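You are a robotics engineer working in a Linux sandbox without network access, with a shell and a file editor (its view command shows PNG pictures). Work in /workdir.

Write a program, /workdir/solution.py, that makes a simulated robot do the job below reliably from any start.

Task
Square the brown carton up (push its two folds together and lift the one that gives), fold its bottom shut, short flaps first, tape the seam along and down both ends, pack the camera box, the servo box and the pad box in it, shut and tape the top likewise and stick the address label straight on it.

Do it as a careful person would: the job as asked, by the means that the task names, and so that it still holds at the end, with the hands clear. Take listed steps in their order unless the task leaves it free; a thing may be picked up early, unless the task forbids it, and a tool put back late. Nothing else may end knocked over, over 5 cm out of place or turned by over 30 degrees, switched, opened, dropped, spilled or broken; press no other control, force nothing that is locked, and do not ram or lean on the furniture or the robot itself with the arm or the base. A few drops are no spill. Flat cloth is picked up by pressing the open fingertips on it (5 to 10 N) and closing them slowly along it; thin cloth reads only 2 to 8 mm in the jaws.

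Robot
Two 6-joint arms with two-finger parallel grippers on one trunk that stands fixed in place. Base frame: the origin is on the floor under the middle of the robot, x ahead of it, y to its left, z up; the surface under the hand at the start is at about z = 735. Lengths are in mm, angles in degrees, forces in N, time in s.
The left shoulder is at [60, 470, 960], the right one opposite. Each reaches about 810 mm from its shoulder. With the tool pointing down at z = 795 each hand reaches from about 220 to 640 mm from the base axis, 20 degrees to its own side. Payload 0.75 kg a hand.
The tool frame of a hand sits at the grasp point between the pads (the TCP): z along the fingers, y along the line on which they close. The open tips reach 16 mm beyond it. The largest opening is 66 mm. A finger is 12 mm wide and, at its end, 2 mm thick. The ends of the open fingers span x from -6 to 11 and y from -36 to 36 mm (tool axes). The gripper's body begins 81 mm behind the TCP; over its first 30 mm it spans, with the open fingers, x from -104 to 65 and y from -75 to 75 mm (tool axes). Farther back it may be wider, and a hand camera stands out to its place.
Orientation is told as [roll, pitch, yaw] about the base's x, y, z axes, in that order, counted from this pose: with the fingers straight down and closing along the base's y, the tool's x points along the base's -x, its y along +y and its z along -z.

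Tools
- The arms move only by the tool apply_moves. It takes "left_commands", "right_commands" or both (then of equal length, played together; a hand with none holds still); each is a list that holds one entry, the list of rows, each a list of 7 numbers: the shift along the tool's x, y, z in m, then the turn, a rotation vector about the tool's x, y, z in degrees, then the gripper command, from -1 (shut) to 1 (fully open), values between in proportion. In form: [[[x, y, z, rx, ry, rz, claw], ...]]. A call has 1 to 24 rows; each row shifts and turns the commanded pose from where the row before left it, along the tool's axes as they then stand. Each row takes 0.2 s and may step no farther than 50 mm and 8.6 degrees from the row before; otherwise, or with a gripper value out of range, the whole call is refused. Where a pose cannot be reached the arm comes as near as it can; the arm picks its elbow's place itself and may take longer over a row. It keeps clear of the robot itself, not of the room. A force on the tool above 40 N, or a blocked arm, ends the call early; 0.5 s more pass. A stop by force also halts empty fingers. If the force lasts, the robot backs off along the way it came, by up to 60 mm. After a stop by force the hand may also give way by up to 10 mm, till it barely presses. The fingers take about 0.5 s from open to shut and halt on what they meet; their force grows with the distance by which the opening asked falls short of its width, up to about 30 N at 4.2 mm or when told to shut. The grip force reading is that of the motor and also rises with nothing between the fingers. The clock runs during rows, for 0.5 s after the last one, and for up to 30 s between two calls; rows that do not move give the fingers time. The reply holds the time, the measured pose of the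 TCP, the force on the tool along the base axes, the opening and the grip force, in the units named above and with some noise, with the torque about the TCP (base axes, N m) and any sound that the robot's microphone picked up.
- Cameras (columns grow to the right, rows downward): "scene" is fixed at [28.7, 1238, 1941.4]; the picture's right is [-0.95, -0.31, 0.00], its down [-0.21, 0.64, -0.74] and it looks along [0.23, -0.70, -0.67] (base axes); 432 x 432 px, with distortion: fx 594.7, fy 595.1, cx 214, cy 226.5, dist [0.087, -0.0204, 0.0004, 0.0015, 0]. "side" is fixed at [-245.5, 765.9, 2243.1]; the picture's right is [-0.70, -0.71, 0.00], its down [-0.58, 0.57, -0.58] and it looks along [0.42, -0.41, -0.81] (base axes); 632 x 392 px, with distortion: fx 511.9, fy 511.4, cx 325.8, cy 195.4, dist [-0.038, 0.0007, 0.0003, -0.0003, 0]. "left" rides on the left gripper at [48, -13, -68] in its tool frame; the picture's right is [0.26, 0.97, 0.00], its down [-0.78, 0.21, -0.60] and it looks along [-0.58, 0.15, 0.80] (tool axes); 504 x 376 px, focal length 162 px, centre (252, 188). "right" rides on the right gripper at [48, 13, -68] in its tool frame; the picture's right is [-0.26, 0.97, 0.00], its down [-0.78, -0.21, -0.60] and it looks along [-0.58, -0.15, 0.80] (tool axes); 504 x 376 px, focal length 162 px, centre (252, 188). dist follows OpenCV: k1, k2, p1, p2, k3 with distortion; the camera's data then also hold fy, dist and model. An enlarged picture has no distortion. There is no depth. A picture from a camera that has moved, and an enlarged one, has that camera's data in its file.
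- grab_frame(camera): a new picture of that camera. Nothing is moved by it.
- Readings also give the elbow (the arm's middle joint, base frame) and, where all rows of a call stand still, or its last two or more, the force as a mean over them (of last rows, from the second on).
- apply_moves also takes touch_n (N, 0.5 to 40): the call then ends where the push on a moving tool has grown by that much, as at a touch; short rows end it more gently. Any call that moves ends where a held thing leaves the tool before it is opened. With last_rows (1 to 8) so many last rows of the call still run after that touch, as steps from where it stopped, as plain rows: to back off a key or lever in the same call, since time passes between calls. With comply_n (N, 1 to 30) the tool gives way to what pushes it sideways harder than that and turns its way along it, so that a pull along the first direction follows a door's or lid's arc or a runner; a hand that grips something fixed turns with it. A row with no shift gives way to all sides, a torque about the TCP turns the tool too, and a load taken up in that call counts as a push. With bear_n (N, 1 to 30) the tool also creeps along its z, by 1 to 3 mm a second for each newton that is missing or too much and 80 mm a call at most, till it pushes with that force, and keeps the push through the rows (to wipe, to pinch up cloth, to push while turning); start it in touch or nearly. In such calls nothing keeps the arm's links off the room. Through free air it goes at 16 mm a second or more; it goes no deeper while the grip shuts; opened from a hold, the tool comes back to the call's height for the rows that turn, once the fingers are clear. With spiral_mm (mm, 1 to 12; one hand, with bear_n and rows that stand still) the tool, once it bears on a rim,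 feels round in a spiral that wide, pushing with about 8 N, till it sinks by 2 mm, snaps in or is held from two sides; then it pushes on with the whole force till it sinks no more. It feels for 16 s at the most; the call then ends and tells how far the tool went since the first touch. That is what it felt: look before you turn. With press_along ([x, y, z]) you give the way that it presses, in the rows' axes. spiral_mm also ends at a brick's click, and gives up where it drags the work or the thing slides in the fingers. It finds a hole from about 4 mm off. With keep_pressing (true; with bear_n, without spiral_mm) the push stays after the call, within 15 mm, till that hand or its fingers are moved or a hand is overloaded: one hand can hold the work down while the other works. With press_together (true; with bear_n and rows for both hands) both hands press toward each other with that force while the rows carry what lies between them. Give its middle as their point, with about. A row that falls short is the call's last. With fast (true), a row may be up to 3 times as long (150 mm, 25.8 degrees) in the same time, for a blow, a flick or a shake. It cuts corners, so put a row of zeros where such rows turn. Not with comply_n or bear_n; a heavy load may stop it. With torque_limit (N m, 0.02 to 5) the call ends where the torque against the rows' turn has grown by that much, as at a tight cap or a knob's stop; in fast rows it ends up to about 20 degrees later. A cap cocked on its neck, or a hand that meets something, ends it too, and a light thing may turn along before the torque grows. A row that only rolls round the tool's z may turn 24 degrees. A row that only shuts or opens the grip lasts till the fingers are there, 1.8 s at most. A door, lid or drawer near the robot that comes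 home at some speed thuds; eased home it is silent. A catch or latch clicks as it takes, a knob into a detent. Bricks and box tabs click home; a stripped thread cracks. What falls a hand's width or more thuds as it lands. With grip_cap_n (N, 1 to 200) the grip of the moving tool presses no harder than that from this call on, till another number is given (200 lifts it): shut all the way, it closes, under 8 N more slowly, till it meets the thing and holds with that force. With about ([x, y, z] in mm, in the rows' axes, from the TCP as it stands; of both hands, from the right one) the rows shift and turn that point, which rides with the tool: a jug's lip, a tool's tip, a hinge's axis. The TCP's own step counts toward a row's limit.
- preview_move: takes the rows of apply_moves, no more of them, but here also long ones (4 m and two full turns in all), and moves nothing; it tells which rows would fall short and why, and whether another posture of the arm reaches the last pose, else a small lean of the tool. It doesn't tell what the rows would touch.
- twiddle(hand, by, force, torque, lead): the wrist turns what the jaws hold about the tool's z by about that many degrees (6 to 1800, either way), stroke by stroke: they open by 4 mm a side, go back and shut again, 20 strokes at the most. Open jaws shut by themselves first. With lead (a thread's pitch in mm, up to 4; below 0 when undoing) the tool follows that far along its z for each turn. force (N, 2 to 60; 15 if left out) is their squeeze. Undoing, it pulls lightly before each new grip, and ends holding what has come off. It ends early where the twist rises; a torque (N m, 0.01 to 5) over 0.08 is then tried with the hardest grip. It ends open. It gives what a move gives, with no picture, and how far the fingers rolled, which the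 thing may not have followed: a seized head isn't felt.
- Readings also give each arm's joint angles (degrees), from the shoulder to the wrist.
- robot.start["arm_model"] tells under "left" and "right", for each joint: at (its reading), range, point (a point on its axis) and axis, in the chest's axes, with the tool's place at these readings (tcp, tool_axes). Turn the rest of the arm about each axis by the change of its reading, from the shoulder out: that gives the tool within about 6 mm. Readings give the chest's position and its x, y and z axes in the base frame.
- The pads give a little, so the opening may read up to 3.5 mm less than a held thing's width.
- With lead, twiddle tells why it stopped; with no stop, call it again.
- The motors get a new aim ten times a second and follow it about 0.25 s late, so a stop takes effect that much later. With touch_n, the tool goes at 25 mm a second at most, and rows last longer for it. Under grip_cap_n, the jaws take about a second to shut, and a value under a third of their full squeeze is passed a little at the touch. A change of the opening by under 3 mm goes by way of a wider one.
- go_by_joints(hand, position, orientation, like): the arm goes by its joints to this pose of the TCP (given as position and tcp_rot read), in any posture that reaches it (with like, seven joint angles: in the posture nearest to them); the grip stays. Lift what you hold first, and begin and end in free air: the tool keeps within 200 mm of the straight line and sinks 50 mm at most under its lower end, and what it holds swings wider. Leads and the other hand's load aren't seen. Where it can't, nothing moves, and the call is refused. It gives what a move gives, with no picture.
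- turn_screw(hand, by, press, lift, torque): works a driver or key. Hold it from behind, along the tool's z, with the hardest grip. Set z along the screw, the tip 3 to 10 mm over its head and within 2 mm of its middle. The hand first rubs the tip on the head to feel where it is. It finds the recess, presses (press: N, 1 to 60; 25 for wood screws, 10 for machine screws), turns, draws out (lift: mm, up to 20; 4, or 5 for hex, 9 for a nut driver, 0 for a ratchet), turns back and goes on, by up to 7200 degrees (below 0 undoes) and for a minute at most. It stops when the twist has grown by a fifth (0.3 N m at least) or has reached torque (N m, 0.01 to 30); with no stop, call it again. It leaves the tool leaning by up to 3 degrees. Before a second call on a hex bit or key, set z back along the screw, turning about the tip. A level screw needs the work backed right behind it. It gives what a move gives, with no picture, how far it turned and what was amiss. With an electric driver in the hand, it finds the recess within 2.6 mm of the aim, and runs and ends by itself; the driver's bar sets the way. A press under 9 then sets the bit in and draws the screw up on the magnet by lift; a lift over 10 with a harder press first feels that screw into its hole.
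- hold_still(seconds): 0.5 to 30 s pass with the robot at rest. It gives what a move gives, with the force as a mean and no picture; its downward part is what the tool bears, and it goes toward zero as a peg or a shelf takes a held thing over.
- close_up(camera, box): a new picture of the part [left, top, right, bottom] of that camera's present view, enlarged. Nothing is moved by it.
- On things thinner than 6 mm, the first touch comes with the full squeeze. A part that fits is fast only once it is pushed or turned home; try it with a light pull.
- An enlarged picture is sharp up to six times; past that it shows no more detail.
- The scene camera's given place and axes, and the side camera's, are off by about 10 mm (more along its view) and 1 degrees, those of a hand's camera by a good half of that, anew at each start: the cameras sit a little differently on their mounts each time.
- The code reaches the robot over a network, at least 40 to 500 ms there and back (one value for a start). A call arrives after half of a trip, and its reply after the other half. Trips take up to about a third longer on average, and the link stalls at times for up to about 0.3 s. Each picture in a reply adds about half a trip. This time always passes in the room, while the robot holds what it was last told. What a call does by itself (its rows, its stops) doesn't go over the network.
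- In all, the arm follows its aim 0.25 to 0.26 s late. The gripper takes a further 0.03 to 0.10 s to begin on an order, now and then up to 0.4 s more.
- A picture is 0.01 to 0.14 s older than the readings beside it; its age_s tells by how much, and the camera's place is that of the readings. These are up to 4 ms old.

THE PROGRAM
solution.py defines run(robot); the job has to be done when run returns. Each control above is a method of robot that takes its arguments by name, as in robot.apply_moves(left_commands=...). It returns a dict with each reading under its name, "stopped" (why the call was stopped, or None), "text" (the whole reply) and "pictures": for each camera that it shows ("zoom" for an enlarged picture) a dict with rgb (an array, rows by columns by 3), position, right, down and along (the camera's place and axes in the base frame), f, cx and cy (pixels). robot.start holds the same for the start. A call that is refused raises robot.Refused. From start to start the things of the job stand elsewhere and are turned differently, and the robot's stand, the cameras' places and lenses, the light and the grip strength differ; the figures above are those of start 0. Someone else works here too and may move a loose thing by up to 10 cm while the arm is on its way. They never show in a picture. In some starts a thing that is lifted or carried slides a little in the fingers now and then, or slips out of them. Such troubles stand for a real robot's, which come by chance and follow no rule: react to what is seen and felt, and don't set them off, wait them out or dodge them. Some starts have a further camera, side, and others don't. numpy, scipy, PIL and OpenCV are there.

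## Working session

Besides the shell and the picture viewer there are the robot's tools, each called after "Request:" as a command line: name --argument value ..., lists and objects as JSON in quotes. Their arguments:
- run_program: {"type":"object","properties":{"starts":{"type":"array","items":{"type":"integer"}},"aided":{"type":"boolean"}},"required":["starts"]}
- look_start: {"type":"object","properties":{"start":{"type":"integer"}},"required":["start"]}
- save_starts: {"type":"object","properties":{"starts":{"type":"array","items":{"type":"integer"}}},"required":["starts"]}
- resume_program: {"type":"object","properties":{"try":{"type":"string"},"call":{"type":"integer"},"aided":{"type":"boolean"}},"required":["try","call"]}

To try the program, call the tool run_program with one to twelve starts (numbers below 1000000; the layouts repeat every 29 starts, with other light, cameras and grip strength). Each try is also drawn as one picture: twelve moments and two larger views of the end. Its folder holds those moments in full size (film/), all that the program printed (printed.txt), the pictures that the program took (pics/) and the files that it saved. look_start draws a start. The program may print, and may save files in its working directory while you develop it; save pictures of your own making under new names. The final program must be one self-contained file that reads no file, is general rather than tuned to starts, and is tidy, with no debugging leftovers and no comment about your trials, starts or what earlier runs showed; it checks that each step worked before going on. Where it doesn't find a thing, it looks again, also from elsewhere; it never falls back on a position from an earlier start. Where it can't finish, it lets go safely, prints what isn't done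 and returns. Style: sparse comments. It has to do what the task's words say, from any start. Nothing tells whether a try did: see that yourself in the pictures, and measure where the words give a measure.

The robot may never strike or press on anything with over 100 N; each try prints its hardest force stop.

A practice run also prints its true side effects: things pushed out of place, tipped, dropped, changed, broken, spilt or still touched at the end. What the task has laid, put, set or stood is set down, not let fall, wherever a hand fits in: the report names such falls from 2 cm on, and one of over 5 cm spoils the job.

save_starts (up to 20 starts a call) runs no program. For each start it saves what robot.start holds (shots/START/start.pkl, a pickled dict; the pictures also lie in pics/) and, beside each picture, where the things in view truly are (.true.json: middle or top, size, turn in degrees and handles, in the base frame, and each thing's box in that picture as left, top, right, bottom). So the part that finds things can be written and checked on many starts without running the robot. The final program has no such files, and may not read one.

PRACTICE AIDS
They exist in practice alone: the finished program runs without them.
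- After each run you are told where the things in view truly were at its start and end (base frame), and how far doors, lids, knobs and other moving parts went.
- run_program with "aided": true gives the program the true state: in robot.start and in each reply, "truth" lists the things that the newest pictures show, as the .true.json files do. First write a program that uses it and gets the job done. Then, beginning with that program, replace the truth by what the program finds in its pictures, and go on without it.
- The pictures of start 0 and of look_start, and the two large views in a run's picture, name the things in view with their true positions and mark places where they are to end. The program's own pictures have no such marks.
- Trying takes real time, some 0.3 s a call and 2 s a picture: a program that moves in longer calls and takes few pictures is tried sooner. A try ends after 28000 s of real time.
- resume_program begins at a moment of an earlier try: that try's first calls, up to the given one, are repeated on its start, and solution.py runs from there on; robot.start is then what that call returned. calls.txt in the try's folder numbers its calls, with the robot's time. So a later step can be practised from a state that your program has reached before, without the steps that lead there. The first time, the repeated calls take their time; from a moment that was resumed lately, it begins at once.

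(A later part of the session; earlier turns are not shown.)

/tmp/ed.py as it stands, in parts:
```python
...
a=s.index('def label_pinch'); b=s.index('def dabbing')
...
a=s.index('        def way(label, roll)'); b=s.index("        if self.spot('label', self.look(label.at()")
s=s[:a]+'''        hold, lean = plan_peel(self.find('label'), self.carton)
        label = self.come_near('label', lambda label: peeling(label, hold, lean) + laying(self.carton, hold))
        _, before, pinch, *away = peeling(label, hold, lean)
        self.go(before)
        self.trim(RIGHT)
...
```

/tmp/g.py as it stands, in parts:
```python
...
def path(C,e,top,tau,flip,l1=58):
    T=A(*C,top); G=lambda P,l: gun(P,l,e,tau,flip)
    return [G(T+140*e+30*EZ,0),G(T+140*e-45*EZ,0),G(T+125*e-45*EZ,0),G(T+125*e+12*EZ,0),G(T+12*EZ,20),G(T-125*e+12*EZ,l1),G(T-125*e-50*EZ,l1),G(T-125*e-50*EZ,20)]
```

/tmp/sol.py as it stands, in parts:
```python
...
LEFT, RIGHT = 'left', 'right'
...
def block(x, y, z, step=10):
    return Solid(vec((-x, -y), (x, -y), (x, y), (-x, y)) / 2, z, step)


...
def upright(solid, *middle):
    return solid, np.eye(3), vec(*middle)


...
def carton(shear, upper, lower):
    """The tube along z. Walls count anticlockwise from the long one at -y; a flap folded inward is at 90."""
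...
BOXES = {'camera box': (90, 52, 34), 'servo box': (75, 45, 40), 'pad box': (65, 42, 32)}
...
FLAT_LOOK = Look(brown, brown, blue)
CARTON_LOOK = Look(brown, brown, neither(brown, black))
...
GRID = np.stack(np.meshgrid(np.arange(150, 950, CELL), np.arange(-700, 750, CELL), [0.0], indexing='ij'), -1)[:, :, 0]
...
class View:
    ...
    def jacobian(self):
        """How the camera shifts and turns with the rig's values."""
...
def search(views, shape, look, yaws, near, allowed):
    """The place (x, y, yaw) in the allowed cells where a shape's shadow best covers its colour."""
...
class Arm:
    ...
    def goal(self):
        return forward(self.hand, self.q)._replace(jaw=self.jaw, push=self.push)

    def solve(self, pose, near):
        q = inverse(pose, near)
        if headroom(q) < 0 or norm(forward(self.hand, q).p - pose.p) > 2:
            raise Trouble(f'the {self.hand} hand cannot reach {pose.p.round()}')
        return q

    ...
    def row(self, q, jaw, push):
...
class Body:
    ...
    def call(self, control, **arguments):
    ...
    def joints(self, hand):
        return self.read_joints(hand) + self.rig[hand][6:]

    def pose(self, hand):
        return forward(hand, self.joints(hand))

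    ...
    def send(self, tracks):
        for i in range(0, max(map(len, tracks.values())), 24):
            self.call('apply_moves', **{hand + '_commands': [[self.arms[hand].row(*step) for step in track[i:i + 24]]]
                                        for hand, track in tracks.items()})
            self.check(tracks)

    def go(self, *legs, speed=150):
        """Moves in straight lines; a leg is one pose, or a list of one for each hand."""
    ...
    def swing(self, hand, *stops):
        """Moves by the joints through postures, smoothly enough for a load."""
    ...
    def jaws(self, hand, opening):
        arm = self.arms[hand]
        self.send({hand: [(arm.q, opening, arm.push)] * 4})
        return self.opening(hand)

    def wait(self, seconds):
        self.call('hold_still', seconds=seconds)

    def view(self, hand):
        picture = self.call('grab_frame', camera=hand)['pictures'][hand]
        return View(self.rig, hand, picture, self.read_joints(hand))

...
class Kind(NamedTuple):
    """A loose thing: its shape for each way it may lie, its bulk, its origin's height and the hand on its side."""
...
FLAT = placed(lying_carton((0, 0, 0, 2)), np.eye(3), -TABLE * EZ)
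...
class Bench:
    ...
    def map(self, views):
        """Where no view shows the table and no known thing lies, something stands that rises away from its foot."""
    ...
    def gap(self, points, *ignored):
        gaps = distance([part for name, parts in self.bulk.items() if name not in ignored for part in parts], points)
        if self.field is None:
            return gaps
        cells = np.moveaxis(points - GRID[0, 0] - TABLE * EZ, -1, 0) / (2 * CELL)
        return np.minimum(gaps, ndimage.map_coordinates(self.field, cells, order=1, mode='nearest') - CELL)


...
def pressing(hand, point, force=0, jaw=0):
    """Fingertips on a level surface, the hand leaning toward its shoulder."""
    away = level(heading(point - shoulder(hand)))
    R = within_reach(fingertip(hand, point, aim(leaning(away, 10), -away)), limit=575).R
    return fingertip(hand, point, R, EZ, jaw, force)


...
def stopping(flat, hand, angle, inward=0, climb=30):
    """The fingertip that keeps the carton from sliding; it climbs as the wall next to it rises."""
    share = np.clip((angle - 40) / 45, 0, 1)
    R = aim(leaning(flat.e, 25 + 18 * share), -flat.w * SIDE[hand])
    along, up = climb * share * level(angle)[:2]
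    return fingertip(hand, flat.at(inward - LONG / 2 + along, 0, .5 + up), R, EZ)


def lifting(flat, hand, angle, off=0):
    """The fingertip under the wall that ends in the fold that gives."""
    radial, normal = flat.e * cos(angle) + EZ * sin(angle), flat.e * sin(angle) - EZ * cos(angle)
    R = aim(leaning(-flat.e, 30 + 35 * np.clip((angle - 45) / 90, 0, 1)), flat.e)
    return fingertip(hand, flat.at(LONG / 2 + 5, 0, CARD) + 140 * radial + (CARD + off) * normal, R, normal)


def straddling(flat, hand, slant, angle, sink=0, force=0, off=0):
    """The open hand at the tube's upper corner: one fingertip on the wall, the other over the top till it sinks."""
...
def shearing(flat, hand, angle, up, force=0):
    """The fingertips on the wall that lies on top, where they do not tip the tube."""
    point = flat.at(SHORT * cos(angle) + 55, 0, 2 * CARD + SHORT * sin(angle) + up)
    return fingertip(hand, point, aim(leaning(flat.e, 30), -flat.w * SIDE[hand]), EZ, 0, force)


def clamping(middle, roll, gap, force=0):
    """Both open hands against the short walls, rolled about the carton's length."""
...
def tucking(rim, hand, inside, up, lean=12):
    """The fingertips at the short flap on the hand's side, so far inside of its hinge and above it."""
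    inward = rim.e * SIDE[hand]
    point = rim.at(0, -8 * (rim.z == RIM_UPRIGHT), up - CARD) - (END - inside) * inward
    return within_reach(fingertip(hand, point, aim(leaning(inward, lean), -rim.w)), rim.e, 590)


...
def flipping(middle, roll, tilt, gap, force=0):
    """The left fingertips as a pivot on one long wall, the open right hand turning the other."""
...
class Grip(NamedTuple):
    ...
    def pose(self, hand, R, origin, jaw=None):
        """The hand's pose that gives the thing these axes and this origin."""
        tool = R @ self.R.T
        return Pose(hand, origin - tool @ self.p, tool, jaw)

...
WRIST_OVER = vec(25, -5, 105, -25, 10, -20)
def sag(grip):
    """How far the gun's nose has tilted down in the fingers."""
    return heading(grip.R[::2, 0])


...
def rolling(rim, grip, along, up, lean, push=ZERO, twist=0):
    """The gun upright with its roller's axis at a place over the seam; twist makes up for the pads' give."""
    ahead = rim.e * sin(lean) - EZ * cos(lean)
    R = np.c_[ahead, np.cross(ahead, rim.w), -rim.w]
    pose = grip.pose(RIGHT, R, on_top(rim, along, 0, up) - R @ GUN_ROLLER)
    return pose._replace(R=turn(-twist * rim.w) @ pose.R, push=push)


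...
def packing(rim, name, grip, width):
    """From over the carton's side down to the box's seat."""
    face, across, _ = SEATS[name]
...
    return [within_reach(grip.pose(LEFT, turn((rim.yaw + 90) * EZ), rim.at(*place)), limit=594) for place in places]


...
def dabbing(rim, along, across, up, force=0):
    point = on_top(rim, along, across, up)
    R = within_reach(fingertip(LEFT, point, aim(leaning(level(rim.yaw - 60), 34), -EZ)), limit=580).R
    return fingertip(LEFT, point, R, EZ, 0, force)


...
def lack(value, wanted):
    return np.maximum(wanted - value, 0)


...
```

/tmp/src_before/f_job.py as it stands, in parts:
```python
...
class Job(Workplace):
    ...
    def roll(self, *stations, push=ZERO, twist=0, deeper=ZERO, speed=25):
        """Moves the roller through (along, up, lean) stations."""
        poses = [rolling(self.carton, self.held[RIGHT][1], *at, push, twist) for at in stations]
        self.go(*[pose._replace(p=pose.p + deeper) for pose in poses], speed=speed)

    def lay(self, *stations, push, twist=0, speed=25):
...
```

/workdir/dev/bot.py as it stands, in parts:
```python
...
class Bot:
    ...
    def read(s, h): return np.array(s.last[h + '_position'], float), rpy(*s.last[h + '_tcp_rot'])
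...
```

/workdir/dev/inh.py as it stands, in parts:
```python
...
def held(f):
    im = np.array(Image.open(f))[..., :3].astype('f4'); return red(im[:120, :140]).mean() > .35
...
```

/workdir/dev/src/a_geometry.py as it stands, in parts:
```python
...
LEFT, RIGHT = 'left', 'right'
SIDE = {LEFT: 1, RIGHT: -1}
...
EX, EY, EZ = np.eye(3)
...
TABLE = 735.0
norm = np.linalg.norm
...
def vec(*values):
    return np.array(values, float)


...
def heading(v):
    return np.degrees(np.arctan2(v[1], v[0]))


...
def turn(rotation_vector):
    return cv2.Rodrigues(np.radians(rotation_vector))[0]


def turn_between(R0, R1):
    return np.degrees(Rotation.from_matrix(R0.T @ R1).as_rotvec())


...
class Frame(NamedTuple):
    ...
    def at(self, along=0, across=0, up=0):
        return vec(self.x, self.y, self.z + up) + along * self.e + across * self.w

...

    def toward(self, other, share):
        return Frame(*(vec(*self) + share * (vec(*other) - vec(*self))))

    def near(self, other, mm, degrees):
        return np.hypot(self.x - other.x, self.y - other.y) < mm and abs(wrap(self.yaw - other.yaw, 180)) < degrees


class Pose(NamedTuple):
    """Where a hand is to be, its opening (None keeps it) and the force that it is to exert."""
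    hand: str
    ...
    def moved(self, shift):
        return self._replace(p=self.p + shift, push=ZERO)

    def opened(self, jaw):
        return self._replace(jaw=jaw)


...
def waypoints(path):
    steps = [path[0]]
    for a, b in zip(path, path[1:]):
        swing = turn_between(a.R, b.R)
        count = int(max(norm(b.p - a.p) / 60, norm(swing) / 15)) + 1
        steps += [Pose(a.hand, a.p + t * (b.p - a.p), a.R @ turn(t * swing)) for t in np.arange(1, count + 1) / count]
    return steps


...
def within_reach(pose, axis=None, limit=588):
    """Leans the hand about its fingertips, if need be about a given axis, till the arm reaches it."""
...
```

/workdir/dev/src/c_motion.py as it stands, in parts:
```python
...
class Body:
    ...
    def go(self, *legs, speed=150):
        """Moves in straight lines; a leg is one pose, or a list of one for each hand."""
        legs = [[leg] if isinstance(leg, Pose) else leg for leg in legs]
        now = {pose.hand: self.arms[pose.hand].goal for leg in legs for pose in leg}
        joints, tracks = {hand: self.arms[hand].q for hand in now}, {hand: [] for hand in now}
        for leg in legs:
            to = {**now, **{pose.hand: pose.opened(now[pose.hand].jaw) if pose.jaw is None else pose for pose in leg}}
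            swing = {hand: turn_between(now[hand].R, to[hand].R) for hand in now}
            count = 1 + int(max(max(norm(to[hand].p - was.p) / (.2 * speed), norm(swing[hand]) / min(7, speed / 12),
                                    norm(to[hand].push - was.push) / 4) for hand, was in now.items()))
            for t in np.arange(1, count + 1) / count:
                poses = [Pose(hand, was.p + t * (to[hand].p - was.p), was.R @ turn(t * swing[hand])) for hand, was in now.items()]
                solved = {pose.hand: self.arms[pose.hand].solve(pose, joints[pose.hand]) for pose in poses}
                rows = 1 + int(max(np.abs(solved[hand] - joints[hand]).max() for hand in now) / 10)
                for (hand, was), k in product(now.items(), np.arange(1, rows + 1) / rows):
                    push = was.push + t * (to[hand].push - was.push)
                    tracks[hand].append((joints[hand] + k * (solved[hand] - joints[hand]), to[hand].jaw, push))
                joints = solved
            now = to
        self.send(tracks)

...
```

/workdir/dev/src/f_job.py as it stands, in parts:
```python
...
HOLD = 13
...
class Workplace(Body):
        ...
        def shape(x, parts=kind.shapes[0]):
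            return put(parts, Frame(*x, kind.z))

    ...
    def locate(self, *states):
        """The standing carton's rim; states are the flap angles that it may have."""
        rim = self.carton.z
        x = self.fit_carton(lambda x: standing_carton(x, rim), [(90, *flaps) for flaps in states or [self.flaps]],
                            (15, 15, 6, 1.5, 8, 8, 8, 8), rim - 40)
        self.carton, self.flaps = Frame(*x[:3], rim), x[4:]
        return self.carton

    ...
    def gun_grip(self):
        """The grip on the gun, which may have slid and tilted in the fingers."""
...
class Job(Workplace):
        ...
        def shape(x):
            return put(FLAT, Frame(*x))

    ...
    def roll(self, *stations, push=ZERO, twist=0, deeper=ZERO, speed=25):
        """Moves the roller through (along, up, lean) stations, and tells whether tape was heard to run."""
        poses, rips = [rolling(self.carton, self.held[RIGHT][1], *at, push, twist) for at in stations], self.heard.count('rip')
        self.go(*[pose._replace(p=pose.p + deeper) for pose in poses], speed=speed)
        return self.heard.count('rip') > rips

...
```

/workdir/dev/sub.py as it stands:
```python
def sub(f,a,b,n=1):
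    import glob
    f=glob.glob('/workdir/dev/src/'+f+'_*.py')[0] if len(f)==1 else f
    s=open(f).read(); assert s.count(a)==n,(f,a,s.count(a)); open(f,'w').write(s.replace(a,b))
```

```bash
cd /workdir && sed -n 41,139p dev/src/f_job.py; sed -n 208,399p dev/src/f_job.py
```

```text
        return place

    def spot(self, name, views, guess=None):
        """A thing's place, near the guess or else anywhere; None if the views do not show it."""
        kind = KINDS[name]

        def shape(x, parts=kind.shapes[0]):
            return put(parts, Frame(*x, kind.z))

        if guess is None:
            allowed = self.bench.gap(GRID + (kind.z + 5) * EZ, name, 'unknown') > 5
            guess = search(views, shape, kind.look, kind.yaws, vec(*MIDDLE[:2], kind.z), allowed)
            allowed &= norm(GRID[..., :2] - guess[:2], axis=-1) < 60
            guess = search(views, shape, kind.look, kind.yaws, vec(*guess[:2], kind.z), allowed)
        for parts in kind.shapes:
            x, support = fit(views, lambda x: shape(x, parts), kind.look, guess[:3], (15, 15, 10))
            within = np.vstack([.6 * solid.points @ axes.T + middle for solid, axes, middle in shape(x, parts)])
            if any(kind.look.colour(view.colours(within)).mean() > .15 for view in compress(views, support > .5)):
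                return Frame(*x, kind.z)

    def find(self, name, views=None):
        """Looks where the thing was last seen, then all over the table, then from other places."""
        hand, known = KINDS[name].hand, self.places.get(name)
        place = known and self.spot(name, self.look(known.at(), 320 if name == 'carton' else 190, [hand]), known)
        place = place or self.spot(name, views or self.look(MIDDLE, 750, [hand]))
        for x, y in (340, 340), (300, 500), (440, 200), (300, 150), (480, 440):
            if not place:
                self.approach(lookout(hand, x, y))
                place = self.spot(name, self.look(MIDDLE, 750, [hand]))
        if not place:
            raise Trouble(f'the {name} is nowhere to be seen')
        return self.note(name, place)

    def come_near(self, name, path_to):
        """Hovers at a thing till it is seen to be still there; path_to gives the hand's poses for a place."""
        for _ in range(4):
            place = self.places[name]
            path = path_to(place)
            self.approach(*path)
            if self.find(name).near(place, 10, 8) and norm(self.arms[path[0].hand].goal.p - path[0].p) < 5:
                return self.places[name]
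        raise Trouble(f'the {name} does not stay put')

    def fit_carton(self, shape, guesses, spread, height):
        """The best fit from the guesses at the carton's state, of which the first is the likeliest."""
        place, near = self.carton[:3], self.carton._replace(z=height).at()
        for strayed in False, True:
            if strayed:
                self.approach_both([lookout(hand, 300, 440) for hand in SIDE])
            views = self.look(near, 300)
            if strayed:
                yaws, around = self.carton.yaw + np.arange(-60, 61, 10), norm(GRID - near * (1, 1, 0), axis=-1) < 160
                place = search(views[2:] or views, lambda x: shape(vec(*x, *guesses[0])), CARTON_LOOK, yaws, near, around)
            fits = [fit(views, shape, CARTON_LOOK, (*place, *guess), spread, (28, 16, 8, 4, 2.5)) for guess in guesses]
            scores = [support.sum() - .005 * np.abs(x[3:] - guess).sum() for (x, support), guess in zip(fits, guesses)]
            x, support = fits[np.argmax([scores[0] + .1, *scores[1:]])]
            if np.sort(support)[-2:].mean() > .35:
                self.bench.bulk['carton'], self.carton_views = shape(x), views
                return x
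        raise Trouble('the carton is not as it should be')

    def locate_lying(self, *shears):
        x = self.fit_carton(lying_carton, [[shear] for shear in shears], (20, 20, 8, 15), TABLE + 70)
        self.carton, self.shear = Frame(*x[:3]), x[3]
        return self.carton

    def locate(self, *states):
        """The standing carton's rim; states are the flap angles that it may have."""
        rim = self.carton.z
        x = self.fit_carton(lambda x: standing_carton(x, rim), [(90, *flaps) for flaps in states or [self.flaps]],
                            (15, 15, 6, 1.5, 8, 8, 8, 8), rim - 40)
        self.carton, self.flaps = Frame(*x[:3], rim), x[4:]
        return self.carton

    def review(self):
        """Sees how the carton lies or stands after a mishap."""
        if self.carton.z > TABLE:
            self.locate(self.flaps, OPEN, TUCKED, SPRUNG, SHUT, SPREAD)
            return
        self.locate_lying(self.shear, 2, 45, 90, 135)
        if sin(self.shear) < .4:
            self.find('carton')

    def come_to_carton(self, *paths):
        """Brings each hand to the beginning of its path, and sees that the carton is still where it was."""
        was = self.carton
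        parts = placed(self.bench.bulk['carton'], was.R.T, -was.R.T @ was.at())
        for path in paths:
            self.approach(*path)
        x, support = fit(self.look(was._replace(z=TABLE + 90).at(), 300), lambda x: put(parts, Frame(*x, was.z)),
                         CARTON_LOOK, was[:3], (15, 15, 6), (28, 16, 8, 4))
        if support.max() < .3 or not was.near(Frame(*x), 10, 4):
            self.rest()
            self.review()
            if not self.carton.near(was, 6, 3):
                raise Trouble('the carton has been moved')
            for path in paths:
                self.approach(*path)

    # Getting ready

    def calibrate(self):
        """Fits the errors of arms and cameras to many views of the flat carton."""
        kind = KINDS['carton']

        def shape(x):
            return put(FLAT, Frame(*x))

        for hand in SIDE:
            self.approach(lookout(hand))
        guess = search(self.look(MIDDLE, 750), shape, kind.look, kind.yaws, MIDDLE, GRID[..., 0] < 700)
        target = Frame(*guess).at(SHORT / 2)
        before, views = self.look(target, 300), []
        for hand in SIDE:
            for q in calibration_postures(hand, target, self.bench.gap):
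                self.travel(hand, q, self.bench.gap)
                views.append(self.view(hand))
            self.approach(lookout(hand))
        views = before + views + self.look(target, 300)
        self.rig.values[:] = 0
        x, support = fit(views, shape, kind.look, guess, (30, 30, 8), (55, 40, 25, 12, 6, 3, 2), self.rig)
        if np.median(support) < .4 or np.abs(support[:len(before)] - support[-len(before):]).max() > .3:
            self.rig.values[:] = 0
            raise Trouble('the views of the carton disagree')
        self.note('carton', Frame(*x))
        return views

    def survey(self):
        self.bench, self.places = Bench(), {}
        views = self.calibrate()
        overview = self.look(MIDDLE, 750)
        for name in 'tape gun', 'label', *BOXES:
            self.find(name, overview)
        self.bench.map(views + overview)
        self.gun_home = self.places['tape gun']
        self.station, self.gun_rest = plan_station(self.bench, self.gun_home)

    def nudge_gun(self):
        if self.places['tape gun'].near(self.gun_rest, 10, 6):
            return
        self.grip_gun()
        up = 20 if self.places['tape gun'].near(self.gun_rest, 100, 30) else 180
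        self.go(self.arms[RIGHT].goal.moved(up * EZ), gripping(self.gun_rest, up).opened(0), speed=40 + up / 2)
        self.put_gun()
        self.approach(lookout(RIGHT))

    def slide_box(self, name, keep_out=()):
        """Draws a box out of the way and into reach, with the fingertips on its top."""
        top = BOXES[name][2] / 2

        def press(place, up, force=0):
            return pressing(LEFT, place.at(up=top + up) - 7 * way, force, 26)

        for _ in range(5):
            place = self.places[name]
            goal = plan_box(self.bench, name, place, self.station, keep_out)
            if goal.near(place, 1, 1):
                return
            way = unit(goal.at() - place.at())
            self.approach(press(place, 60), press(place, 0), press(goal, 0))
            if self.find(name).near(place, 8, 10):
                self.go(press(place, 8))
                self.go(press(place, 1), press(place, -1, 4), speed=30)
                self.go(press(goal, -1, 4), speed=60)
                self.go(press(goal, 3), press(goal, 70), speed=80)
                self.note(name, goal)
                self.jaws(LEFT, 66)
                self.find(name)

    def make_room(self):
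        """Moves the boxes and the flat carton to where the work needs them."""
        for _ in range(4):
            flat = self.places['carton']
            goal = plan_flat(self.bench, flat)
            hands = [part for pose in squaring_poses(goal) for part in placed(GRIPPER + FINGERS, pose.R, pose.p)]
            for name in sorted(BOXES, key=lambda name: -self.places[name].y):
                self.slide_box(name, flat_sweep(flat, goal) + hands)
            if flat.near(goal, 10, 4):
                break
            self.approach_both(dragging(flat, 70), dragging(flat, 0), dragging(goal, 0))
            if self.find('carton').near(flat, 10, 4):
                self.go(dragging(flat, 12))
                self.go(dragging(flat, 2), dragging(flat, -1, 6), speed=30)
                self.go(*[dragging(flat.toward(goal, t), -1, 6) for t in (.25, .5, .75, 1)], speed=60)
                self.go(dragging(goal, 3), dragging(goal, 80), speed=80)
                self.note('carton', goal)
            self.rest()
            self.find('carton')
        self.carton = self.places['carton']

    # Making the carton up

    def pry(self, hand, squeeze):
        """Pushes the folds together and, if the one on this hand's side gives, lifts it."""
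        self.make_room()
        flat, stop = self.carton if hand == RIGHT else self.carton.shifted(SHORT, 0, 180), OTHER[hand]
        apart = [stopping(flat, stop, 0, -18), lifting(flat, hand, 2.5).moved(30 * flat.e)]
        above = [pose.moved(55 * EZ) for pose in apart]
        opening = [[stopping(flat, stop, 0, squeeze), lifting(flat, hand, angle)] for angle in (2.5, *range(5, 41, 5))]
        rise = [[stopping(flat, stop, angle), lifting(flat, hand, angle)] for angle in range(45, 96, 5)]
        self.approach_both(above, apart, rise[-1])
        if not self.find('carton').near(self.carton, 5, 2):
            return
        self.go([pose.moved(10 * EZ) for pose in apart], speed=60)
        self.trim(*SIDE)
        self.go(apart, *opening, speed=28)
        x, support = fit(self.look(flat.at(75, 0, 50), 300), lying_carton, CARTON_LOOK, (*flat[:3], 36), (4, 4, 2, 15))
        if x[3] < 20 or support.max() < .4:
            self.go(*opening[::-1], apart, above, speed=60)
            self.rest()
            self.review()
            return
        self.go(*rise, speed=80)
        self.carton = flat._replace(yaw=self.carton.yaw)
        self.wait(4)
        self.go(*rise[:0:-1], [stopping(flat, stop, 50, -20), lifting(flat, hand, 35)], speed=80)
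        self.go([above[0], lifting(flat, hand, 35).moved(50 * flat.e)])
        self.rest()
        self.locate_lying(90 + 45 * SIDE[hand], 90 + 65 * SIDE[hand], 90 + 88 * SIDE[hand])

    def bend_past_square(self):
        """Bends the open tube so far that it springs back to square."""
        hand = RIGHT if self.shear < 90 else LEFT
        flat, stop, start = self.carton.shifted(0, 0, 180 * (hand == LEFT)), OTHER[hand], 85 - abs(self.shear - 90)
        slant = easiest((0, -.2, .2, .7), lambda slant: [[straddling(flat, hand, slant, a)] for a in (start, 70, 92)])
        apart = [stopping(flat, stop, start, -22, 5), straddling(flat, hand, slant, start, off=45)]
        rise = [[stopping(flat, stop, angle, -5, 5), straddling(flat, hand, slant, angle, sink)]
                for angle, sink in np.linspace((start, 0), (92, 10), 10)]
        over = [shearing(flat, stop, angle, 0, force) for angle, force in np.linspace((92, 12), (self.overfold, 5), 9)]
        away = rise[-1][0].moved(25 * EZ - 60 * flat.e)
        self.come_to_carton([apart[0].moved(50 * EZ), apart[0], rise[-1][0], away, over[0], over[-1]],
                            [apart[1].moved(20 * EZ), apart[1], rise[-1][1]])
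        self.go([apart[0].moved(8 * EZ), apart[1]], speed=80)
        self.trim(stop)
        self.go(apart, *rise, straddling(flat, hand, slant, 92, 14, 13), speed=60)
        self.go(away, away.moved(150 * EZ), shearing(flat, stop, 92, 30), shearing(flat, stop, 92, 10))
        self.go(shearing(flat, stop, 92, 1), over[0], speed=30)
        self.go(straddling(flat, hand, slant, 92, 14))
        self.jaws(hand, 66)
        self.go(straddling(flat, hand, slant, 92, 14, off=70).opened(66), speed=80)
        self.go(*over, speed=60)
        self.wait(8)
        self.go(*[shearing(flat, stop, angle, up) for angle, up in np.linspace((self.overfold, 0), (100, 12), 7)], speed=50)
        self.go(shearing(flat, stop, 100, 70))
        self.rest()
        self.locate_lying(90, 70, 110, self.shear)
        self.overfold = np.clip(self.overfold + (self.shear - 90) * SIDE[hand], 120, 150)

    def square(self):
        for hand, squeeze in (RIGHT, 7), (RIGHT, 10), (RIGHT, 13), (LEFT, 7), (RIGHT, 13), (LEFT, 13), (RIGHT, 13):
            if abs(self.shear - 90) < 5:
                return
            if sin(self.shear) < .4:
                self.pry(hand, squeeze)
            else:
                self.bend_past_square()
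        raise Trouble('the carton does not stay square')

    def check_squeeze(self):
        """Hands that have lost the carton between them come closer than they are meant to."""
        spans = [norm(left.p - right.p) for left, right in (map(self.pose, SIDE), (arm.goal for arm in self.arms.values()))]
        if spans[0] < spans[1] - 5:
            raise Trouble('the carton is not firm between the hands')

    def tip_over(self):
        middle = self.carton.shifted(SHORT / 2 * cos(self.shear))._replace(z=TABLE + CARD + SHORT / 2)
        goal = Frame(max(self.station.x, self.bench.edge + 90), self.station.y + 30, -90, RIM_BOTTOM_UP)
        high, down = goal._replace(z=TABLE + 172), goal._replace(z=goal.z - 51)

        def clamp(frame, roll, up=0):
            return clamping(frame._replace(z=frame.z + up), roll, -3, 10)

        carry = [clamp(middle, 36, 65)] + [clamp(high, roll) for roll in (26, 6, -14, -34, -54)]
        self.come_to_carton(*zip(clamping(middle._replace(z=middle.z + 50), 36, 50), clamping(middle, 36, 25), *carry))
        self.go(clamping(middle, 36, 25), clamping(middle, 36, 8))
        self.trim(*SIDE)
        self.go(clamping(middle, 36, 0), clamp(middle, 36), clamp(middle, 36, 15), speed=30)
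        self.check_squeeze()
        self.go(*carry, speed=100)
        self.carton, self.flaps = goal, OPEN
        self.go(clamp(down, -54), speed=50)
        self.go(clamping(down, -54, 0), clamping(down, -54, 15), speed=40)
        self.go(clamping(down._replace(z=down.z + 80), -30, 100))
        self.rest()

    def stand_up(self):
        """Tips the tube over so that its bottom flaps point up."""
        if self.carton.z == TABLE:
            self.locate_lying(90, 65, 115)
            self.square()
            self.tip_over()
```

```bash
cd /workdir && python3 - <<'EOF'
import sys; sys.path.insert(0,'dev')
from sub import sub
sub('c', '''    def send(self, tracks):
        for i in range(0, max(map(len, tracks.values())), 24):
            self.call('apply_moves', **{hand + '_commands': [[self.arms[hand].row(*step) for step in track[i:i + 24]]]
                                        for hand, track in tracks.items()})
''', '''    def send(self, tracks, **options):
        for i in range(0, max(map(len, tracks.values())), 24):
            rows = {hand + '_commands': [[self.arms[hand].row(*step) for step in track[i:i + 24]]]
                    for hand, track in tracks.items()}
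            self.call('apply_moves', **rows, **options)
''')
sub('c', '''    def jaws(self, hand, opening):
        arm = self.arms[hand]
        self.send({hand: [(arm.q, opening, arm.push)] * 4})
''', '''    def jaws(self, hand, opening, **options):
        arm = self.arms[hand]
        self.send({hand: [(arm.q, opening, arm.push)] * 4}, **options)
''')
sub('f', '''        """Points the hand more and more upward, till the gun's own weight has turned it back in the fingers."""
        ready = self.arms[RIGHT].q
        for tilt in range(24, 81, 8):
            if sag(self.gun_grip()) < 8:
                break
            self.swing(RIGHT, np.r_[WRIST_OVER[:3], 0, -10 - tilt, 0])
            self.wait(1.5)
''', '''        """Points the hand more and more upward and eases the grip, till the gun's own weight has turned it back."""
        ready = self.arms[RIGHT].q
        for tilt in range(24, 81, 8):
            self.swing(RIGHT, np.r_[WRIST_OVER[:3], 0, -10 - tilt, 0])
            try:
                self.jaws(RIGHT, 0, grip_cap_n=19)
                self.wait(1)
            finally:
                self.jaws(RIGHT, 0, grip_cap_n=200)
            if sag(self.gun_grip()) < 8:
                break
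''')
sub('f', "HOLD = 13\n", "")
sub('f', "self.wait(HOLD)", "self.wait(13)")
EOF
awk 'length>120{print FILENAME": "FNR": "$0}' dev/src/*.py; sed -n 460,500p dev/src/f_job.py; sed -n 648,712p dev/src/f_job.py
```

```text
dev/src/a_geometry.py: 176:     twist, bend, roll = heading((-M[2, 0], M[1, 0])), np.degrees(np.arccos(np.clip(M[0, 0], -1, 1))), heading(M[0, :0:-1])
dev/src/b_vision.py: 316:                 J = np.c_[np.einsum('ni,nij->nj', pull, slopes[index]), camera @ view.jacobian()[:, :shared - count], camera]
dev/src/c_motion.py: 124:                 poses = [Pose(hand, was.p + t * (to[hand].p - was.p), was.R @ turn(t * swing[hand])) for hand, was in now.items()]
dev/src/c_motion.py: 139:             rows = 8 * max(max(norm(a.p - b.p) / 40, norm(turn_between(a.R, b.R)) / 7.5) for a, b in zip(poses, poses[1:]))
dev/src/d_poses.py: 20: KINDS = {'carton': Kind([FLAT], [upright(block(377, 253, 12, 25), 75, 0, 6)], TABLE, FLAT_LOOK, range(-176, 0, 8), LEFT),
dev/src/d_poses.py: 99:     return [pressing(hand, flat.at(along, 0, top + up), force) for hand, along, top in ((LEFT, -60, 9), (RIGHT, 190, 12.5))]
dev/src/d_poses.py: 216: CUTTING = (-145, -50, 48), (-160, -50, 38), (-175, -50, 30), (-190, -50, 24), (-205, -50, 20), (-220, -35, 15), (-230, -10, 10)
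dev/src/d_poses.py: 260:     places = (-15, 120, 105), (-10, 0, 95), (.4 * along, .6 * across, seat + 66), (along, across, seat + 48), (along, across, seat)
dev/src/d_poses.py: 279:     """The right hand at a label's near edge, its jaws above and below it; hold is its angle to the label and its roll."""
dev/src/e_plan.py: 64:                  + lack(bench.gap(swept, 'carton', 'tape gun', *BOXES).min(), 15) + .01 * abs(x - 400) + .1 * abs(slant))
dev/src/e_plan.py: 72:             + [lifting(flat, RIGHT, angle) for angle in (3, 90)] + [straddling(flat, RIGHT, 0, 92)] + clamping(middle, 36, 0))
dev/src/f_job.py: 92:                 place = search(views[2:] or views, lambda x: shape(vec(*x, *guesses[0])), CARTON_LOOK, yaws, near, around)
dev/src/f_job.py: 350:         self.go(*[shearing(flat, stop, angle, up) for angle, up in np.linspace((self.overfold, 0), (100, 12), 7)], speed=50)
dev/src/f_job.py: 368:         spans = [norm(left.p - right.p) for left, right in (map(self.pose, SIDE), (arm.goal for arm in self.arms.values()))]
dev/src/f_job.py: 416:             self.go([tucking(rim, hand, 15, 70, 22), backing[1]], [tucking(rim, hand, -30, 70, 22), backing[0]], speed=100)
dev/src/f_job.py: 422:         self.locate((before[0], 86, before[2], 86), (before[0], 15, before[2], 86), (before[0], 86, before[2], 15), before)
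dev/src/f_job.py: 478:         self.go(flipping(down._replace(z=down.z + 2), 180, -32, 3), flipping(down._replace(z=down.z + 9), 180, -32, 25), speed=40)
dev/src/f_job.py: 562:         poses, rips = [rolling(self.carton, self.held[RIGHT][1], *at, push, twist) for at in stations], self.heard.count('rip')
dev/src/f_job.py: 669:             above, down, lifted = (within_reach(grip.pose(LEFT, R, place.at(up=up), jaw), limit=596) for up in (65, 0, 190))
dev/src/f_job.py: 793:         legs = [pose for spot in spots for pose in (dabbing(rim, *spot, 12), dabbing(rim, *spot, 2), dabbing(rim, *spot, -1, 8),
dev/src/f_job.py: 794:                                                    dabbing(rim, *spot, -1, 8), dabbing(rim, *spot, 2), dabbing(rim, *spot, 12))]
dev/src/f_job.py: 798:         return [('survey the bench', self.survey), ('make room for the carton', self.nudge_gun), ('lay the carton ready', self.make_room),
dev/src/f_job.py: 802:                 ('turn it upright', self.turn_over), ('line it up', self.go_to_station), ('open the top', self.spread_long_flaps),

    def flip(self):
        rim = self.carton
        middle = rim._replace(z=rim.z - 56.5)
        high, down = self.station._replace(yaw=rim.yaw, z=TABLE + 185), self.station._replace(yaw=rim.yaw, z=TABLE + 56)

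        def pinch(frame, roll, tilt, up=0):
            return flipping(frame._replace(z=frame.z + up), roll, tilt, -1, 10)

        above = flipping(middle._replace(z=middle.z + 60), 0, 30, 45)
        carry = [pinch(middle, 0, 36, 20), *[pinch(high, roll, 12 * cos(roll)) for roll in range(0, 181, 15)]]
        carry += [pinch(down, 180, -30, 24)]
        self.come_to_carton(*zip(above, pinch(middle, 0, 38), *carry))
        self.go(flipping(middle, 0, 38, 18), flipping(middle, 0, 38, 6))
        self.go(flipping(middle, 0, 38, 0), pinch(middle, 0, 38), speed=30)
        self.go(*carry, speed=100)
        self.carton, self.flaps = down._replace(z=RIM_UPRIGHT), OPEN
        self.go(pinch(down, 180, -32), speed=30)
        self.go(flipping(down._replace(z=down.z + 2), 180, -32, 3), flipping(down._replace(z=down.z + 9), 180, -32, 25), speed=40)
        self.go(flipping(down._replace(z=down.z + 110), 180, -15, 60))
        self.rest()

    def is_bottom_up(self):
        """The outline is the same either way up, but only the bottom has tape across it."""
        top = self.locate()._replace(z=RIM_BOTTOM_UP)
        taped = np.median(self.tape_contrasts(top)[:3]) > .04
        if taped != (self.carton.z == RIM_BOTTOM_UP):
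            self.carton = top if taped else top._replace(z=RIM_UPRIGHT)
            self.locate(SHUT if taped else OPEN)
        return taped

    def turn_over(self):
        if self.is_bottom_up():
            self.flip()
            if self.is_bottom_up():
                raise Trouble('the carton has not turned over')

    # Taping

    def grip_gun(self):
        gun = self.come_near('tape gun', lambda gun: [gripping(gun, 90), gripping(gun), gripping(gun, 180)])
            raise Trouble('the tape does not run along the seam and down both ends')

    # Packing

    def spread_long_flaps(self):
        rim = self.carton
        self.come_to_carton(*zip(spreading(rim, 8, 130), spreading(rim, 10), spreading(rim, -90)))
        self.go(spreading(rim, 9, 90), spreading(rim, 10), speed=100)
        self.go(*[spreading(rim, angle) for angle in range(-10, -91, -10)], speed=60)
        self.wait(5)
        self.go(spreading(rim, -55), spreading(rim, -28, 60), spreading(rim, 0, 110), speed=100)
        self.rest()
        self.locate(SPREAD, OPEN)
        if max(self.flaps[::2]) > -25:
            raise Trouble('a long flap does not stay open')

    def plan_pick(self, name, place):
        """The grip and the hand's poses, from above the box to its seat."""
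        width, plans = BOXES[name][1], []
        for grip, yaw in product(box_grips(name), (0, 180)):
            R, jaw = turn(yaw * EZ) @ place.R, min(66, width + 18)
            above, down, lifted = (within_reach(grip.pose(LEFT, R, place.at(up=up), jaw), limit=596) for up in (65, 0, 190))
            path = [above, down, lifted, *packing(self.carton, name, grip, width)]
            room = self.bench.gap(hand_points(down), name).min()
            present = norm(turn_between(self.arms[LEFT].goal.R, above.R)) < 15
            plans.append((min(easiest_posture(path)[0], 20) - lack(room, 8) + 15 * present, grip, path))
        return max(plans, key=lambda plan: plan[0])[1:]

    def put_box_back(self):
        name, grip = self.held[LEFT]
        place, now = self.places[name], self.arms[LEFT].goal
        over, down = (within_reach(grip.pose(LEFT, place.R, place.at(up=up)), limit=596) for up in (190, 0))
        self.go(within_reach(now.moved((over.p - now.p) * EZ)), over, down.moved(20 * EZ))
        self.go(down, speed=30)
        self.forget_load(LEFT)
        self.note(name, place)
        self.jaws(LEFT, 66)
        self.go(down.moved(80 * EZ))

    def grip_box(self, name):
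        """Grips a box, which may have fallen on its edge; returns the hand's pose above it and the width held."""
        self.find(name)
        self.slide_box(name)
        place = self.come_near(name, lambda place: self.plan_pick(name, place)[1])
        grip, (_, down, lifted, *_) = self.plan_pick(name, place)
        self.go(down.moved(25 * EZ), speed=100)
        self.trim(LEFT)
        self.go(down, speed=50)
        misses = np.abs(vec(*BOXES[name][1:]) - 1.5 - self.jaws(LEFT, 0))
        if misses.min() > 5:
            self.jaws(LEFT, down.jaw)
            raise Trouble(f'the {name} is not between the fingers')
        self.held[LEFT], self.places[name] = (name, grip), place._replace(yaw=heading((down.R @ grip.R)[:, 0]))
        del self.bench.bulk[name]
        return lifted.opened(0), BOXES[name][1 + misses.argmin()]

    def is_packed(self, name):
        """Looks down into the carton for the box's colour."""
        rim = self.carton
        floor = vec(*[rim.at(*at, FLOOR + 32 - rim.z) for at in product(range(-100, 101, 5), range(-65, 66, 5))])
        share = KINDS[name].look.colour(self.view(LEFT).colours(floor)).mean()
        self.rest(LEFT)
        return share > .005

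    def pack(self, name):
```

```bash
cd /workdir && sed -n 174,178p dev/src/a_geometry.py; sed -n 310,320p dev/src/b_vision.py; sed -n 17,24p dev/src/d_poses.py; sed -n 256,262p dev/src/d_poses.py; sed -n 69,73p dev/src/e_plan.py
```

```text
    lift = lean - heading(UPPER_ARM[::-2])
    M = (turn(yaw * EZ) @ turn((slope - 90) * EY)).T @ pose.R @ FLANGE.T
    twist, bend, roll = heading((-M[2, 0], M[1, 0])), np.degrees(np.arccos(np.clip(M[0, 0], -1, 1))), heading(M[0, :0:-1])
    return [vec(mirror * yaw, lift, slope - lift, mirror * wrap(twist + flip), sign * bend, mirror * wrap(roll + flip))
            for flip, sign in ((0, 1), (180, -1))]
            gradient = prior * np.concatenate([x - guess, rig.values if rig else []] + [v.slack for v in views])
            for i, (view, (index, edge, across)) in enumerate(zip(views, matches)):
                pixels, depth = view.project(points[index])
                miss, scale = ((pixels - edge) * across).sum(1), view.focal / depth
                pull = np.c_[across * view.focal, -((pixels - view.centre) * across).sum(1)] / depth[:, None] @ view.R.T
                camera = -np.c_[pull, np.radians(np.cross(points[index] - view.position, pull))]
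                J = np.c_[np.einsum('ni,nij->nj', pull, slopes[index]), camera @ view.jacobian()[:, :shared - count], camera]
                weight = 1 / (np.maximum(.5, reach / 5 * scale) ** 2 + miss ** 2)
                at = np.r_[:shared, shared + 6 * i:shared + 6 * i + 6]
                normal[np.ix_(at, at)] += J.T @ (J * weight[:, None])
                gradient[at] += J.T @ (weight * miss)


FLAT = placed(lying_carton((0, 0, 0, 2)), np.eye(3), -TABLE * EZ)
KINDS = {'carton': Kind([FLAT], [upright(block(377, 253, 12, 25), 75, 0, 6)], TABLE, FLAT_LOOK, range(-176, 0, 8), LEFT),
         'tape gun': Kind([GUN_RED], GUN_BODY, GUN_HEIGHT, GUN_LOOK, range(-180, 180, 10), RIGHT),
         'label': Kind([LABEL], FEEDER, LABEL_HEIGHT, LABEL_LOOK, range(-90, 90, 10), RIGHT),
         **{name: box_kind(name, *size) for name, size in BOXES.items()}}

def packing(rim, name, grip, width):
    """From over the carton's side down to the box's seat."""
    face, across, _ = SEATS[name]
    along, seat = face + np.sign(face) * width / 2, FLOOR + BOXES[name][2] / 2 - rim.z
    places = (-15, 120, 105), (-10, 0, 95), (.4 * along, .6 * across, seat + 66), (along, across, seat + 48), (along, across, seat)
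    return [within_reach(grip.pose(LEFT, turn((rim.yaw + 90) * EZ), rim.at(*place)), limit=594) for place in places]

def squaring_poses(flat):
    middle = flat._replace(z=TABLE + CARD + SHORT / 2)
    return ([stopping(flat, LEFT, 25, -15), stopping(flat, LEFT, 92, -5, 5), lifting(flat, RIGHT, 3).moved(32 * flat.e)]
            + [lifting(flat, RIGHT, angle) for angle in (3, 90)] + [straddling(flat, RIGHT, 0, 92)] + clamping(middle, 36, 0))
```

```bash
cd /workdir && python3 - <<'EOF'
import sys; sys.path.insert(0,'dev')
from sub import sub
sub('a', """    twist, bend, roll = heading((-M[2, 0], M[1, 0])), np.degrees(np.arccos(np.clip(M[0, 0], -1, 1))), heading(M[0, :0:-1])
""", """    twist, roll = heading((-M[2, 0], M[1, 0])), heading(M[0, :0:-1])
    bend = np.degrees(np.arccos(np.clip(M[0, 0], -1, 1)))
""")
sub('b', """                J = np.c_[np.einsum('ni,nij->nj', pull, slopes[index]), camera @ view.jacobian()[:, :shared - count], camera]
""", """                mount = camera @ view.jacobian()[:, :shared - count]
                J = np.c_[np.einsum('ni,nij->nj', pull, slopes[index]), mount, camera]
""")
sub('c', """                poses = [Pose(hand, was.p + t * (to[hand].p - was.p), was.R @ turn(t * swing[hand])) for hand, was in now.items()]
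                solved = {pose.hand: self.arms[pose.hand].solve(pose, joints[pose.hand]) for pose in poses}
""", """                solved = {hand: self.arms[hand].solve(was.toward(to[hand], t), joints[hand]) for hand, was in now.items()}
""".replace("solved = {hand: self.arms[hand].solve(was.toward(to[hand], t), joints[hand]) for hand, was in now.items()}", "solved = {hand: self.arms[hand].solve(now[hand].toward(to[hand], t), joints[hand]) for hand in now}"))
sub('c', """            swing = {hand: turn_between(now[hand].R, to[hand].R) for hand in now}
            count = 1 + int(max(max(norm(to[hand].p - was.p) / (.2 * speed), norm(swing[hand]) / min(7, speed / 12),
                                    norm(to[hand].push - was.push) / 4) for hand, was in now.items()))
""", """            count = 1 + int(max(max(was.strides(to[hand], .2 * speed, min(7, speed / 12)),
                                    norm(to[hand].push - was.push) / 4) for hand, was in now.items()))
""")
sub('c', """            rows = 8 * max(max(norm(a.p - b.p) / 40, norm(turn_between(a.R, b.R)) / 7.5) for a, b in zip(poses, poses[1:]))
""", """            rows = 8 * max(a.strides(b, 40, 7.5) for a, b in zip(poses, poses[1:]))
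""")
sub('a', """    def opened(self, jaw):
""", """    def toward(self, other, share):
        swing = share * turn_between(self.R, other.R)
        return Pose(self.hand, self.p + share * (other.p - self.p), self.R @ turn(swing))

    def strides(self, other, mm, degrees):
        return max(norm(other.p - self.p) / mm, norm(turn_between(self.R, other.R)) / degrees)

    def opened(self, jaw):
""")
sub('a', """        swing = turn_between(a.R, b.R)
        count = int(max(norm(b.p - a.p) / 60, norm(swing) / 15)) + 1
        steps += [Pose(a.hand, a.p + t * (b.p - a.p), a.R @ turn(t * swing)) for t in np.arange(1, count + 1) / count]
""", """        count = int(a.strides(b, 60, 15)) + 1
        steps += [a.toward(b, t) for t in np.arange(1, count + 1) / count]
""")
sub('d', """KINDS = {'carton': Kind([FLAT], [upright(block(377, 253, 12, 25), 75, 0, 6)], TABLE, FLAT_LOOK, range(-176, 0, 8), LEFT),
""", """FLAT_BULK = [upright(block(377, 253, 12, 25), 75, 0, 6)]
KINDS = {'carton': Kind([FLAT], FLAT_BULK, TABLE, FLAT_LOOK, range(-176, 0, 8), LEFT),
""")
sub('d', """    return [pressing(hand, flat.at(along, 0, top + up), force) for hand, along, top in ((LEFT, -60, 9), (RIGHT, 190, 12.5))]
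""", """    return [pressing(LEFT, flat.at(-60, 0, 9 + up), force), pressing(RIGHT, flat.at(190, 0, 12.5 + up), force)]
""")
sub('d', """(-190, -50, 24), (-205, -50, 20), (-220, -35, 15), (-230, -10, 10)
""", """(-190, -50, 24),
           (-205, -50, 20), (-220, -35, 15), (-230, -10, 10))
""")
sub('d', "CUTTING = (-145,", "CUTTING = ((-145,")
sub('d', """    places = (-15, 120, 105), (-10, 0, 95), (.4 * along, .6 * across, seat + 66), (along, across, seat + 48), (along, across, seat)
""", """    places = [(-15, 120, 105), (-10, 0, 95), (.4 * along, .6 * across, seat + 66)]
    places += [(along, across, seat + 48), (along, across, seat)]
""")
sub('d', '''"""The right hand at a label's near edge, its jaws above and below it; hold is its angle to the label and its roll."""''',
 '''"""The right hand's jaws above and below a label's near edge; hold is the hand's angle to the label and its roll."""''')
sub('e', """                 + lack(bench.gap(swept, 'carton', 'tape gun', *BOXES).min(), 15) + .01 * abs(x - 400) + .1 * abs(slant))
""", """                 + lack(bench.gap(swept, 'carton', 'tape gun', *BOXES).min(), 15)
                 + .01 * abs(x - 400) + .1 * abs(slant))
""")
sub('e', """    return ([stopping(flat, LEFT, 25, -15), stopping(flat, LEFT, 92, -5, 5), lifting(flat, RIGHT, 3).moved(32 * flat.e)]
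            + [lifting(flat, RIGHT, angle) for angle in (3, 90)] + [straddling(flat, RIGHT, 0, 92)] + clamping(middle, 36, 0))
""", """    return [stopping(flat, LEFT, 25, -15), stopping(flat, LEFT, 92, -5, 5), lifting(flat, RIGHT, 3).moved(32 * flat.e),
            lifting(flat, RIGHT, 3), lifting(flat, RIGHT, 90), straddling(flat, RIGHT, 0, 92), *clamping(middle, 36, 0)]
""")
sub('f', """                yaws, around = self.carton.yaw + np.arange(-60, 61, 10), norm(GRID - near * (1, 1, 0), axis=-1) < 160
                place = search(views[2:] or views, lambda x: shape(vec(*x, *guesses[0])), CARTON_LOOK, yaws, near, around)
""", """                place = search(views[2:] or views, lambda x: shape(vec(*x, *guesses[0])), CARTON_LOOK,
                               self.carton.yaw + np.arange(-60, 61, 10), near, norm(GRID - near * (1, 1, 0), axis=-1) < 160)
""".replace("self.carton.yaw + np.arange(-60, 61, 10), near, norm(GRID - near * (1, 1, 0), axis=-1) < 160)", "self.carton.yaw + np.arange(-60, 61, 10), near, around)").replace("                place = search(", "                around = norm(GRID - near * (1, 1, 0), axis=-1) < 160\n                place = search("))
sub('f', """        self.go(*[shearing(flat, stop, angle, up) for angle, up in np.linspace((self.overfold, 0), (100, 12), 7)], speed=50)
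""", """        self.go(*[shearing(flat, stop, *at) for at in np.linspace((self.overfold, 0), (100, 12), 7)], speed=50)
""")
sub('f', """        spans = [norm(left.p - right.p) for left, right in (map(self.pose, SIDE), (arm.goal for arm in self.arms.values()))]
        if spans[0] < spans[1] - 5:
""", """        if norm(self.pose(LEFT).p - self.pose(RIGHT).p) < norm(self.arms[LEFT].goal.p - self.arms[RIGHT].goal.p) - 5:
""")
sub('f', """            self.go([tucking(rim, hand, 15, 70, 22), backing[1]], [tucking(rim, hand, -30, 70, 22), backing[0]], speed=100)
""", """            self.go([tucking(rim, hand, 15, 70, 22), backing[1]], [tucking(rim, hand, -30, 70, 22), backing[0]],
                    speed=100)
""")
sub('f', """        self.locate((before[0], 86, before[2], 86), (before[0], 15, before[2], 86), (before[0], 86, before[2], 15), before)
""", """        self.locate(*[(before[0], one, before[2], other) for one, other in ((86, 86), (15, 86), (86, 15))], before)
""")
sub('f', """        self.go(flipping(down._replace(z=down.z + 2), 180, -32, 3), flipping(down._replace(z=down.z + 9), 180, -32, 25), speed=40)
        self.go(flipping(down._replace(z=down.z + 110), 180, -15, 60))
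""", """        self.go(flipping(down.raised(2), 180, -32, 3), flipping(down.raised(9), 180, -32, 25), speed=40)
        self.go(flipping(down.raised(110), 180, -15, 60))
""")
sub('a', """    def toward(self, other, share):
        return""", """    def raised(self, up):
        return self._replace(z=self.z + up)

    def toward(self, other, share):
        return""")
sub('f', """        poses, rips = [rolling(self.carton, self.held[RIGHT][1], *at, push, twist) for at in stations], self.heard.count('rip')
""", """        poses = [rolling(self.carton, self.held[RIGHT][1], *at, push, twist) for at in stations]
        rips = self.heard.count('rip')
""")
sub('f', """            above, down, lifted = (within_reach(grip.pose(LEFT, R, place.at(up=up), jaw), limit=596) for up in (65, 0, 190))
            path = [above, down, lifted, *packing(self.carton, name, grip, width)]
""", """            path = [within_reach(grip.pose(LEFT, R, place.at(up=up), jaw), limit=596) for up in (65, 0, 190)]
            above, down, _ = path
            path += packing(self.carton, name, grip, width)
""")
sub('f', """        legs = [pose for spot in spots for pose in (dabbing(rim, *spot, 12), dabbing(rim, *spot, 2), dabbing(rim, *spot, -1, 8),
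                                                   dabbing(rim, *spot, -1, 8), dabbing(rim, *spot, 2), dabbing(rim, *spot, 12))]
        self.go(self.arms[LEFT].goal.moved(12 * EZ), *legs[:-2], speed=50)
""", """        stroke = (12, 0), (2, 0), (-1, 8), (-1, 8), (2, 0), (12, 0)
        legs = [dabbing(rim, *spot, *at) for spot, at in product(spots, stroke)]
        self.go(self.arms[LEFT].goal.moved(12 * EZ), *legs[:-2], speed=50)
""")
s=open('dev/src/f_job.py').read()
i=s.index("        return [('survey the bench'")
s=s[:i]+'''        return [('survey the bench', self.survey),
                ('make room for the carton', self.nudge_gun),
                ('lay the carton ready', self.make_room),
                ('square the carton', self.square),
                ('stand it bottom up', self.stand_up),
                ('fold the short bottom flaps', self.fold_short_flaps),
                ('move it beside the gun', self.go_to_station),
                ('fold the long bottom flaps', self.fold_long_flaps),
                ('tape the bottom', self.tape, False),
                ('turn it upright', self.turn_over),
                ('line it up', self.go_to_station),
                ('open the top', self.spread_long_flaps),
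                *[(f'pack the {name}', self.pack, name) for name in BOXES],
                ('fold the short top flaps', self.fold_short_flaps),
                ('fold the long top flaps', self.fold_long_flaps),
                ('tape the top', self.tape, True),
                ('stick the label on', self.stick_label)]


'''
open('dev/src/f_job.py','w').write(s)
EOF
grep -n "_replace(z=[a-z]*\.z [+-]" dev/src/*.py; awk 'length>120{print FILENAME": "FNR": "$0}' dev/src/*.py; sed -n 95,135p dev/src/a_geometry.py
```

```text
dev/src/a_geometry.py:103:        return self._replace(z=self.z + up)
dev/src/d_poses.py:278:    return rim.shifted(*LABEL_SEAT)._replace(z=rim.z + CARD / 2)
dev/src/f_job.py:375:        high, down = goal._replace(z=TABLE + 172), goal._replace(z=goal.z - 51)
dev/src/f_job.py:378:            return clamping(frame._replace(z=frame.z + up), roll, -3, 10)
dev/src/f_job.py:381:        self.come_to_carton(*zip(clamping(middle._replace(z=middle.z + 50), 36, 50), clamping(middle, 36, 25), *carry))
dev/src/f_job.py:390:        self.go(clamping(down._replace(z=down.z + 80), -30, 100))
dev/src/f_job.py:464:        middle = rim._replace(z=rim.z - 56.5)
dev/src/f_job.py:468:            return flipping(frame._replace(z=frame.z + up), roll, tilt, -1, 10)
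dev/src/f_job.py:470:        above = flipping(middle._replace(z=middle.z + 60), 0, 30, 45)
dev/src/f_job.py:771:        top, views = rim._replace(z=rim.z + CARD), self.look(rim.at(), 170)

    def at(self, along=0, across=0, up=0):
        return vec(self.x, self.y, self.z + up) + along * self.e + across * self.w

    def shifted(self, along, across=0, yaw=0):
        return Frame(*self.at(along, across)[:2], self.yaw + yaw, self.z)

    def raised(self, up):
        return self._replace(z=self.z + up)

    def toward(self, other, share):
        return Frame(*(vec(*self) + share * (vec(*other) - vec(*self))))

    def near(self, other, mm, degrees):
        return np.hypot(self.x - other.x, self.y - other.y) < mm and abs(wrap(self.yaw - other.yaw, 180)) < degrees


class Pose(NamedTuple):
    """Where a hand is to be, its opening (None keeps it) and the force that it is to exert."""
    hand: str
    p: np.ndarray
    R: np.ndarray
    jaw: float = None
    push: np.ndarray = ZERO

    def moved(self, shift):
        return self._replace(p=self.p + shift, push=ZERO)

    def toward(self, other, share):
        swing = share * turn_between(self.R, other.R)
        return Pose(self.hand, self.p + share * (other.p - self.p), self.R @ turn(swing))

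    def strides(self, other, mm, degrees):
        return max(norm(other.p - self.p) / mm, norm(turn_between(self.R, other.R)) / degrees)

    def opened(self, jaw):
        return self._replace(jaw=jaw)


TIP = vec(2.5, 0, 16)
```

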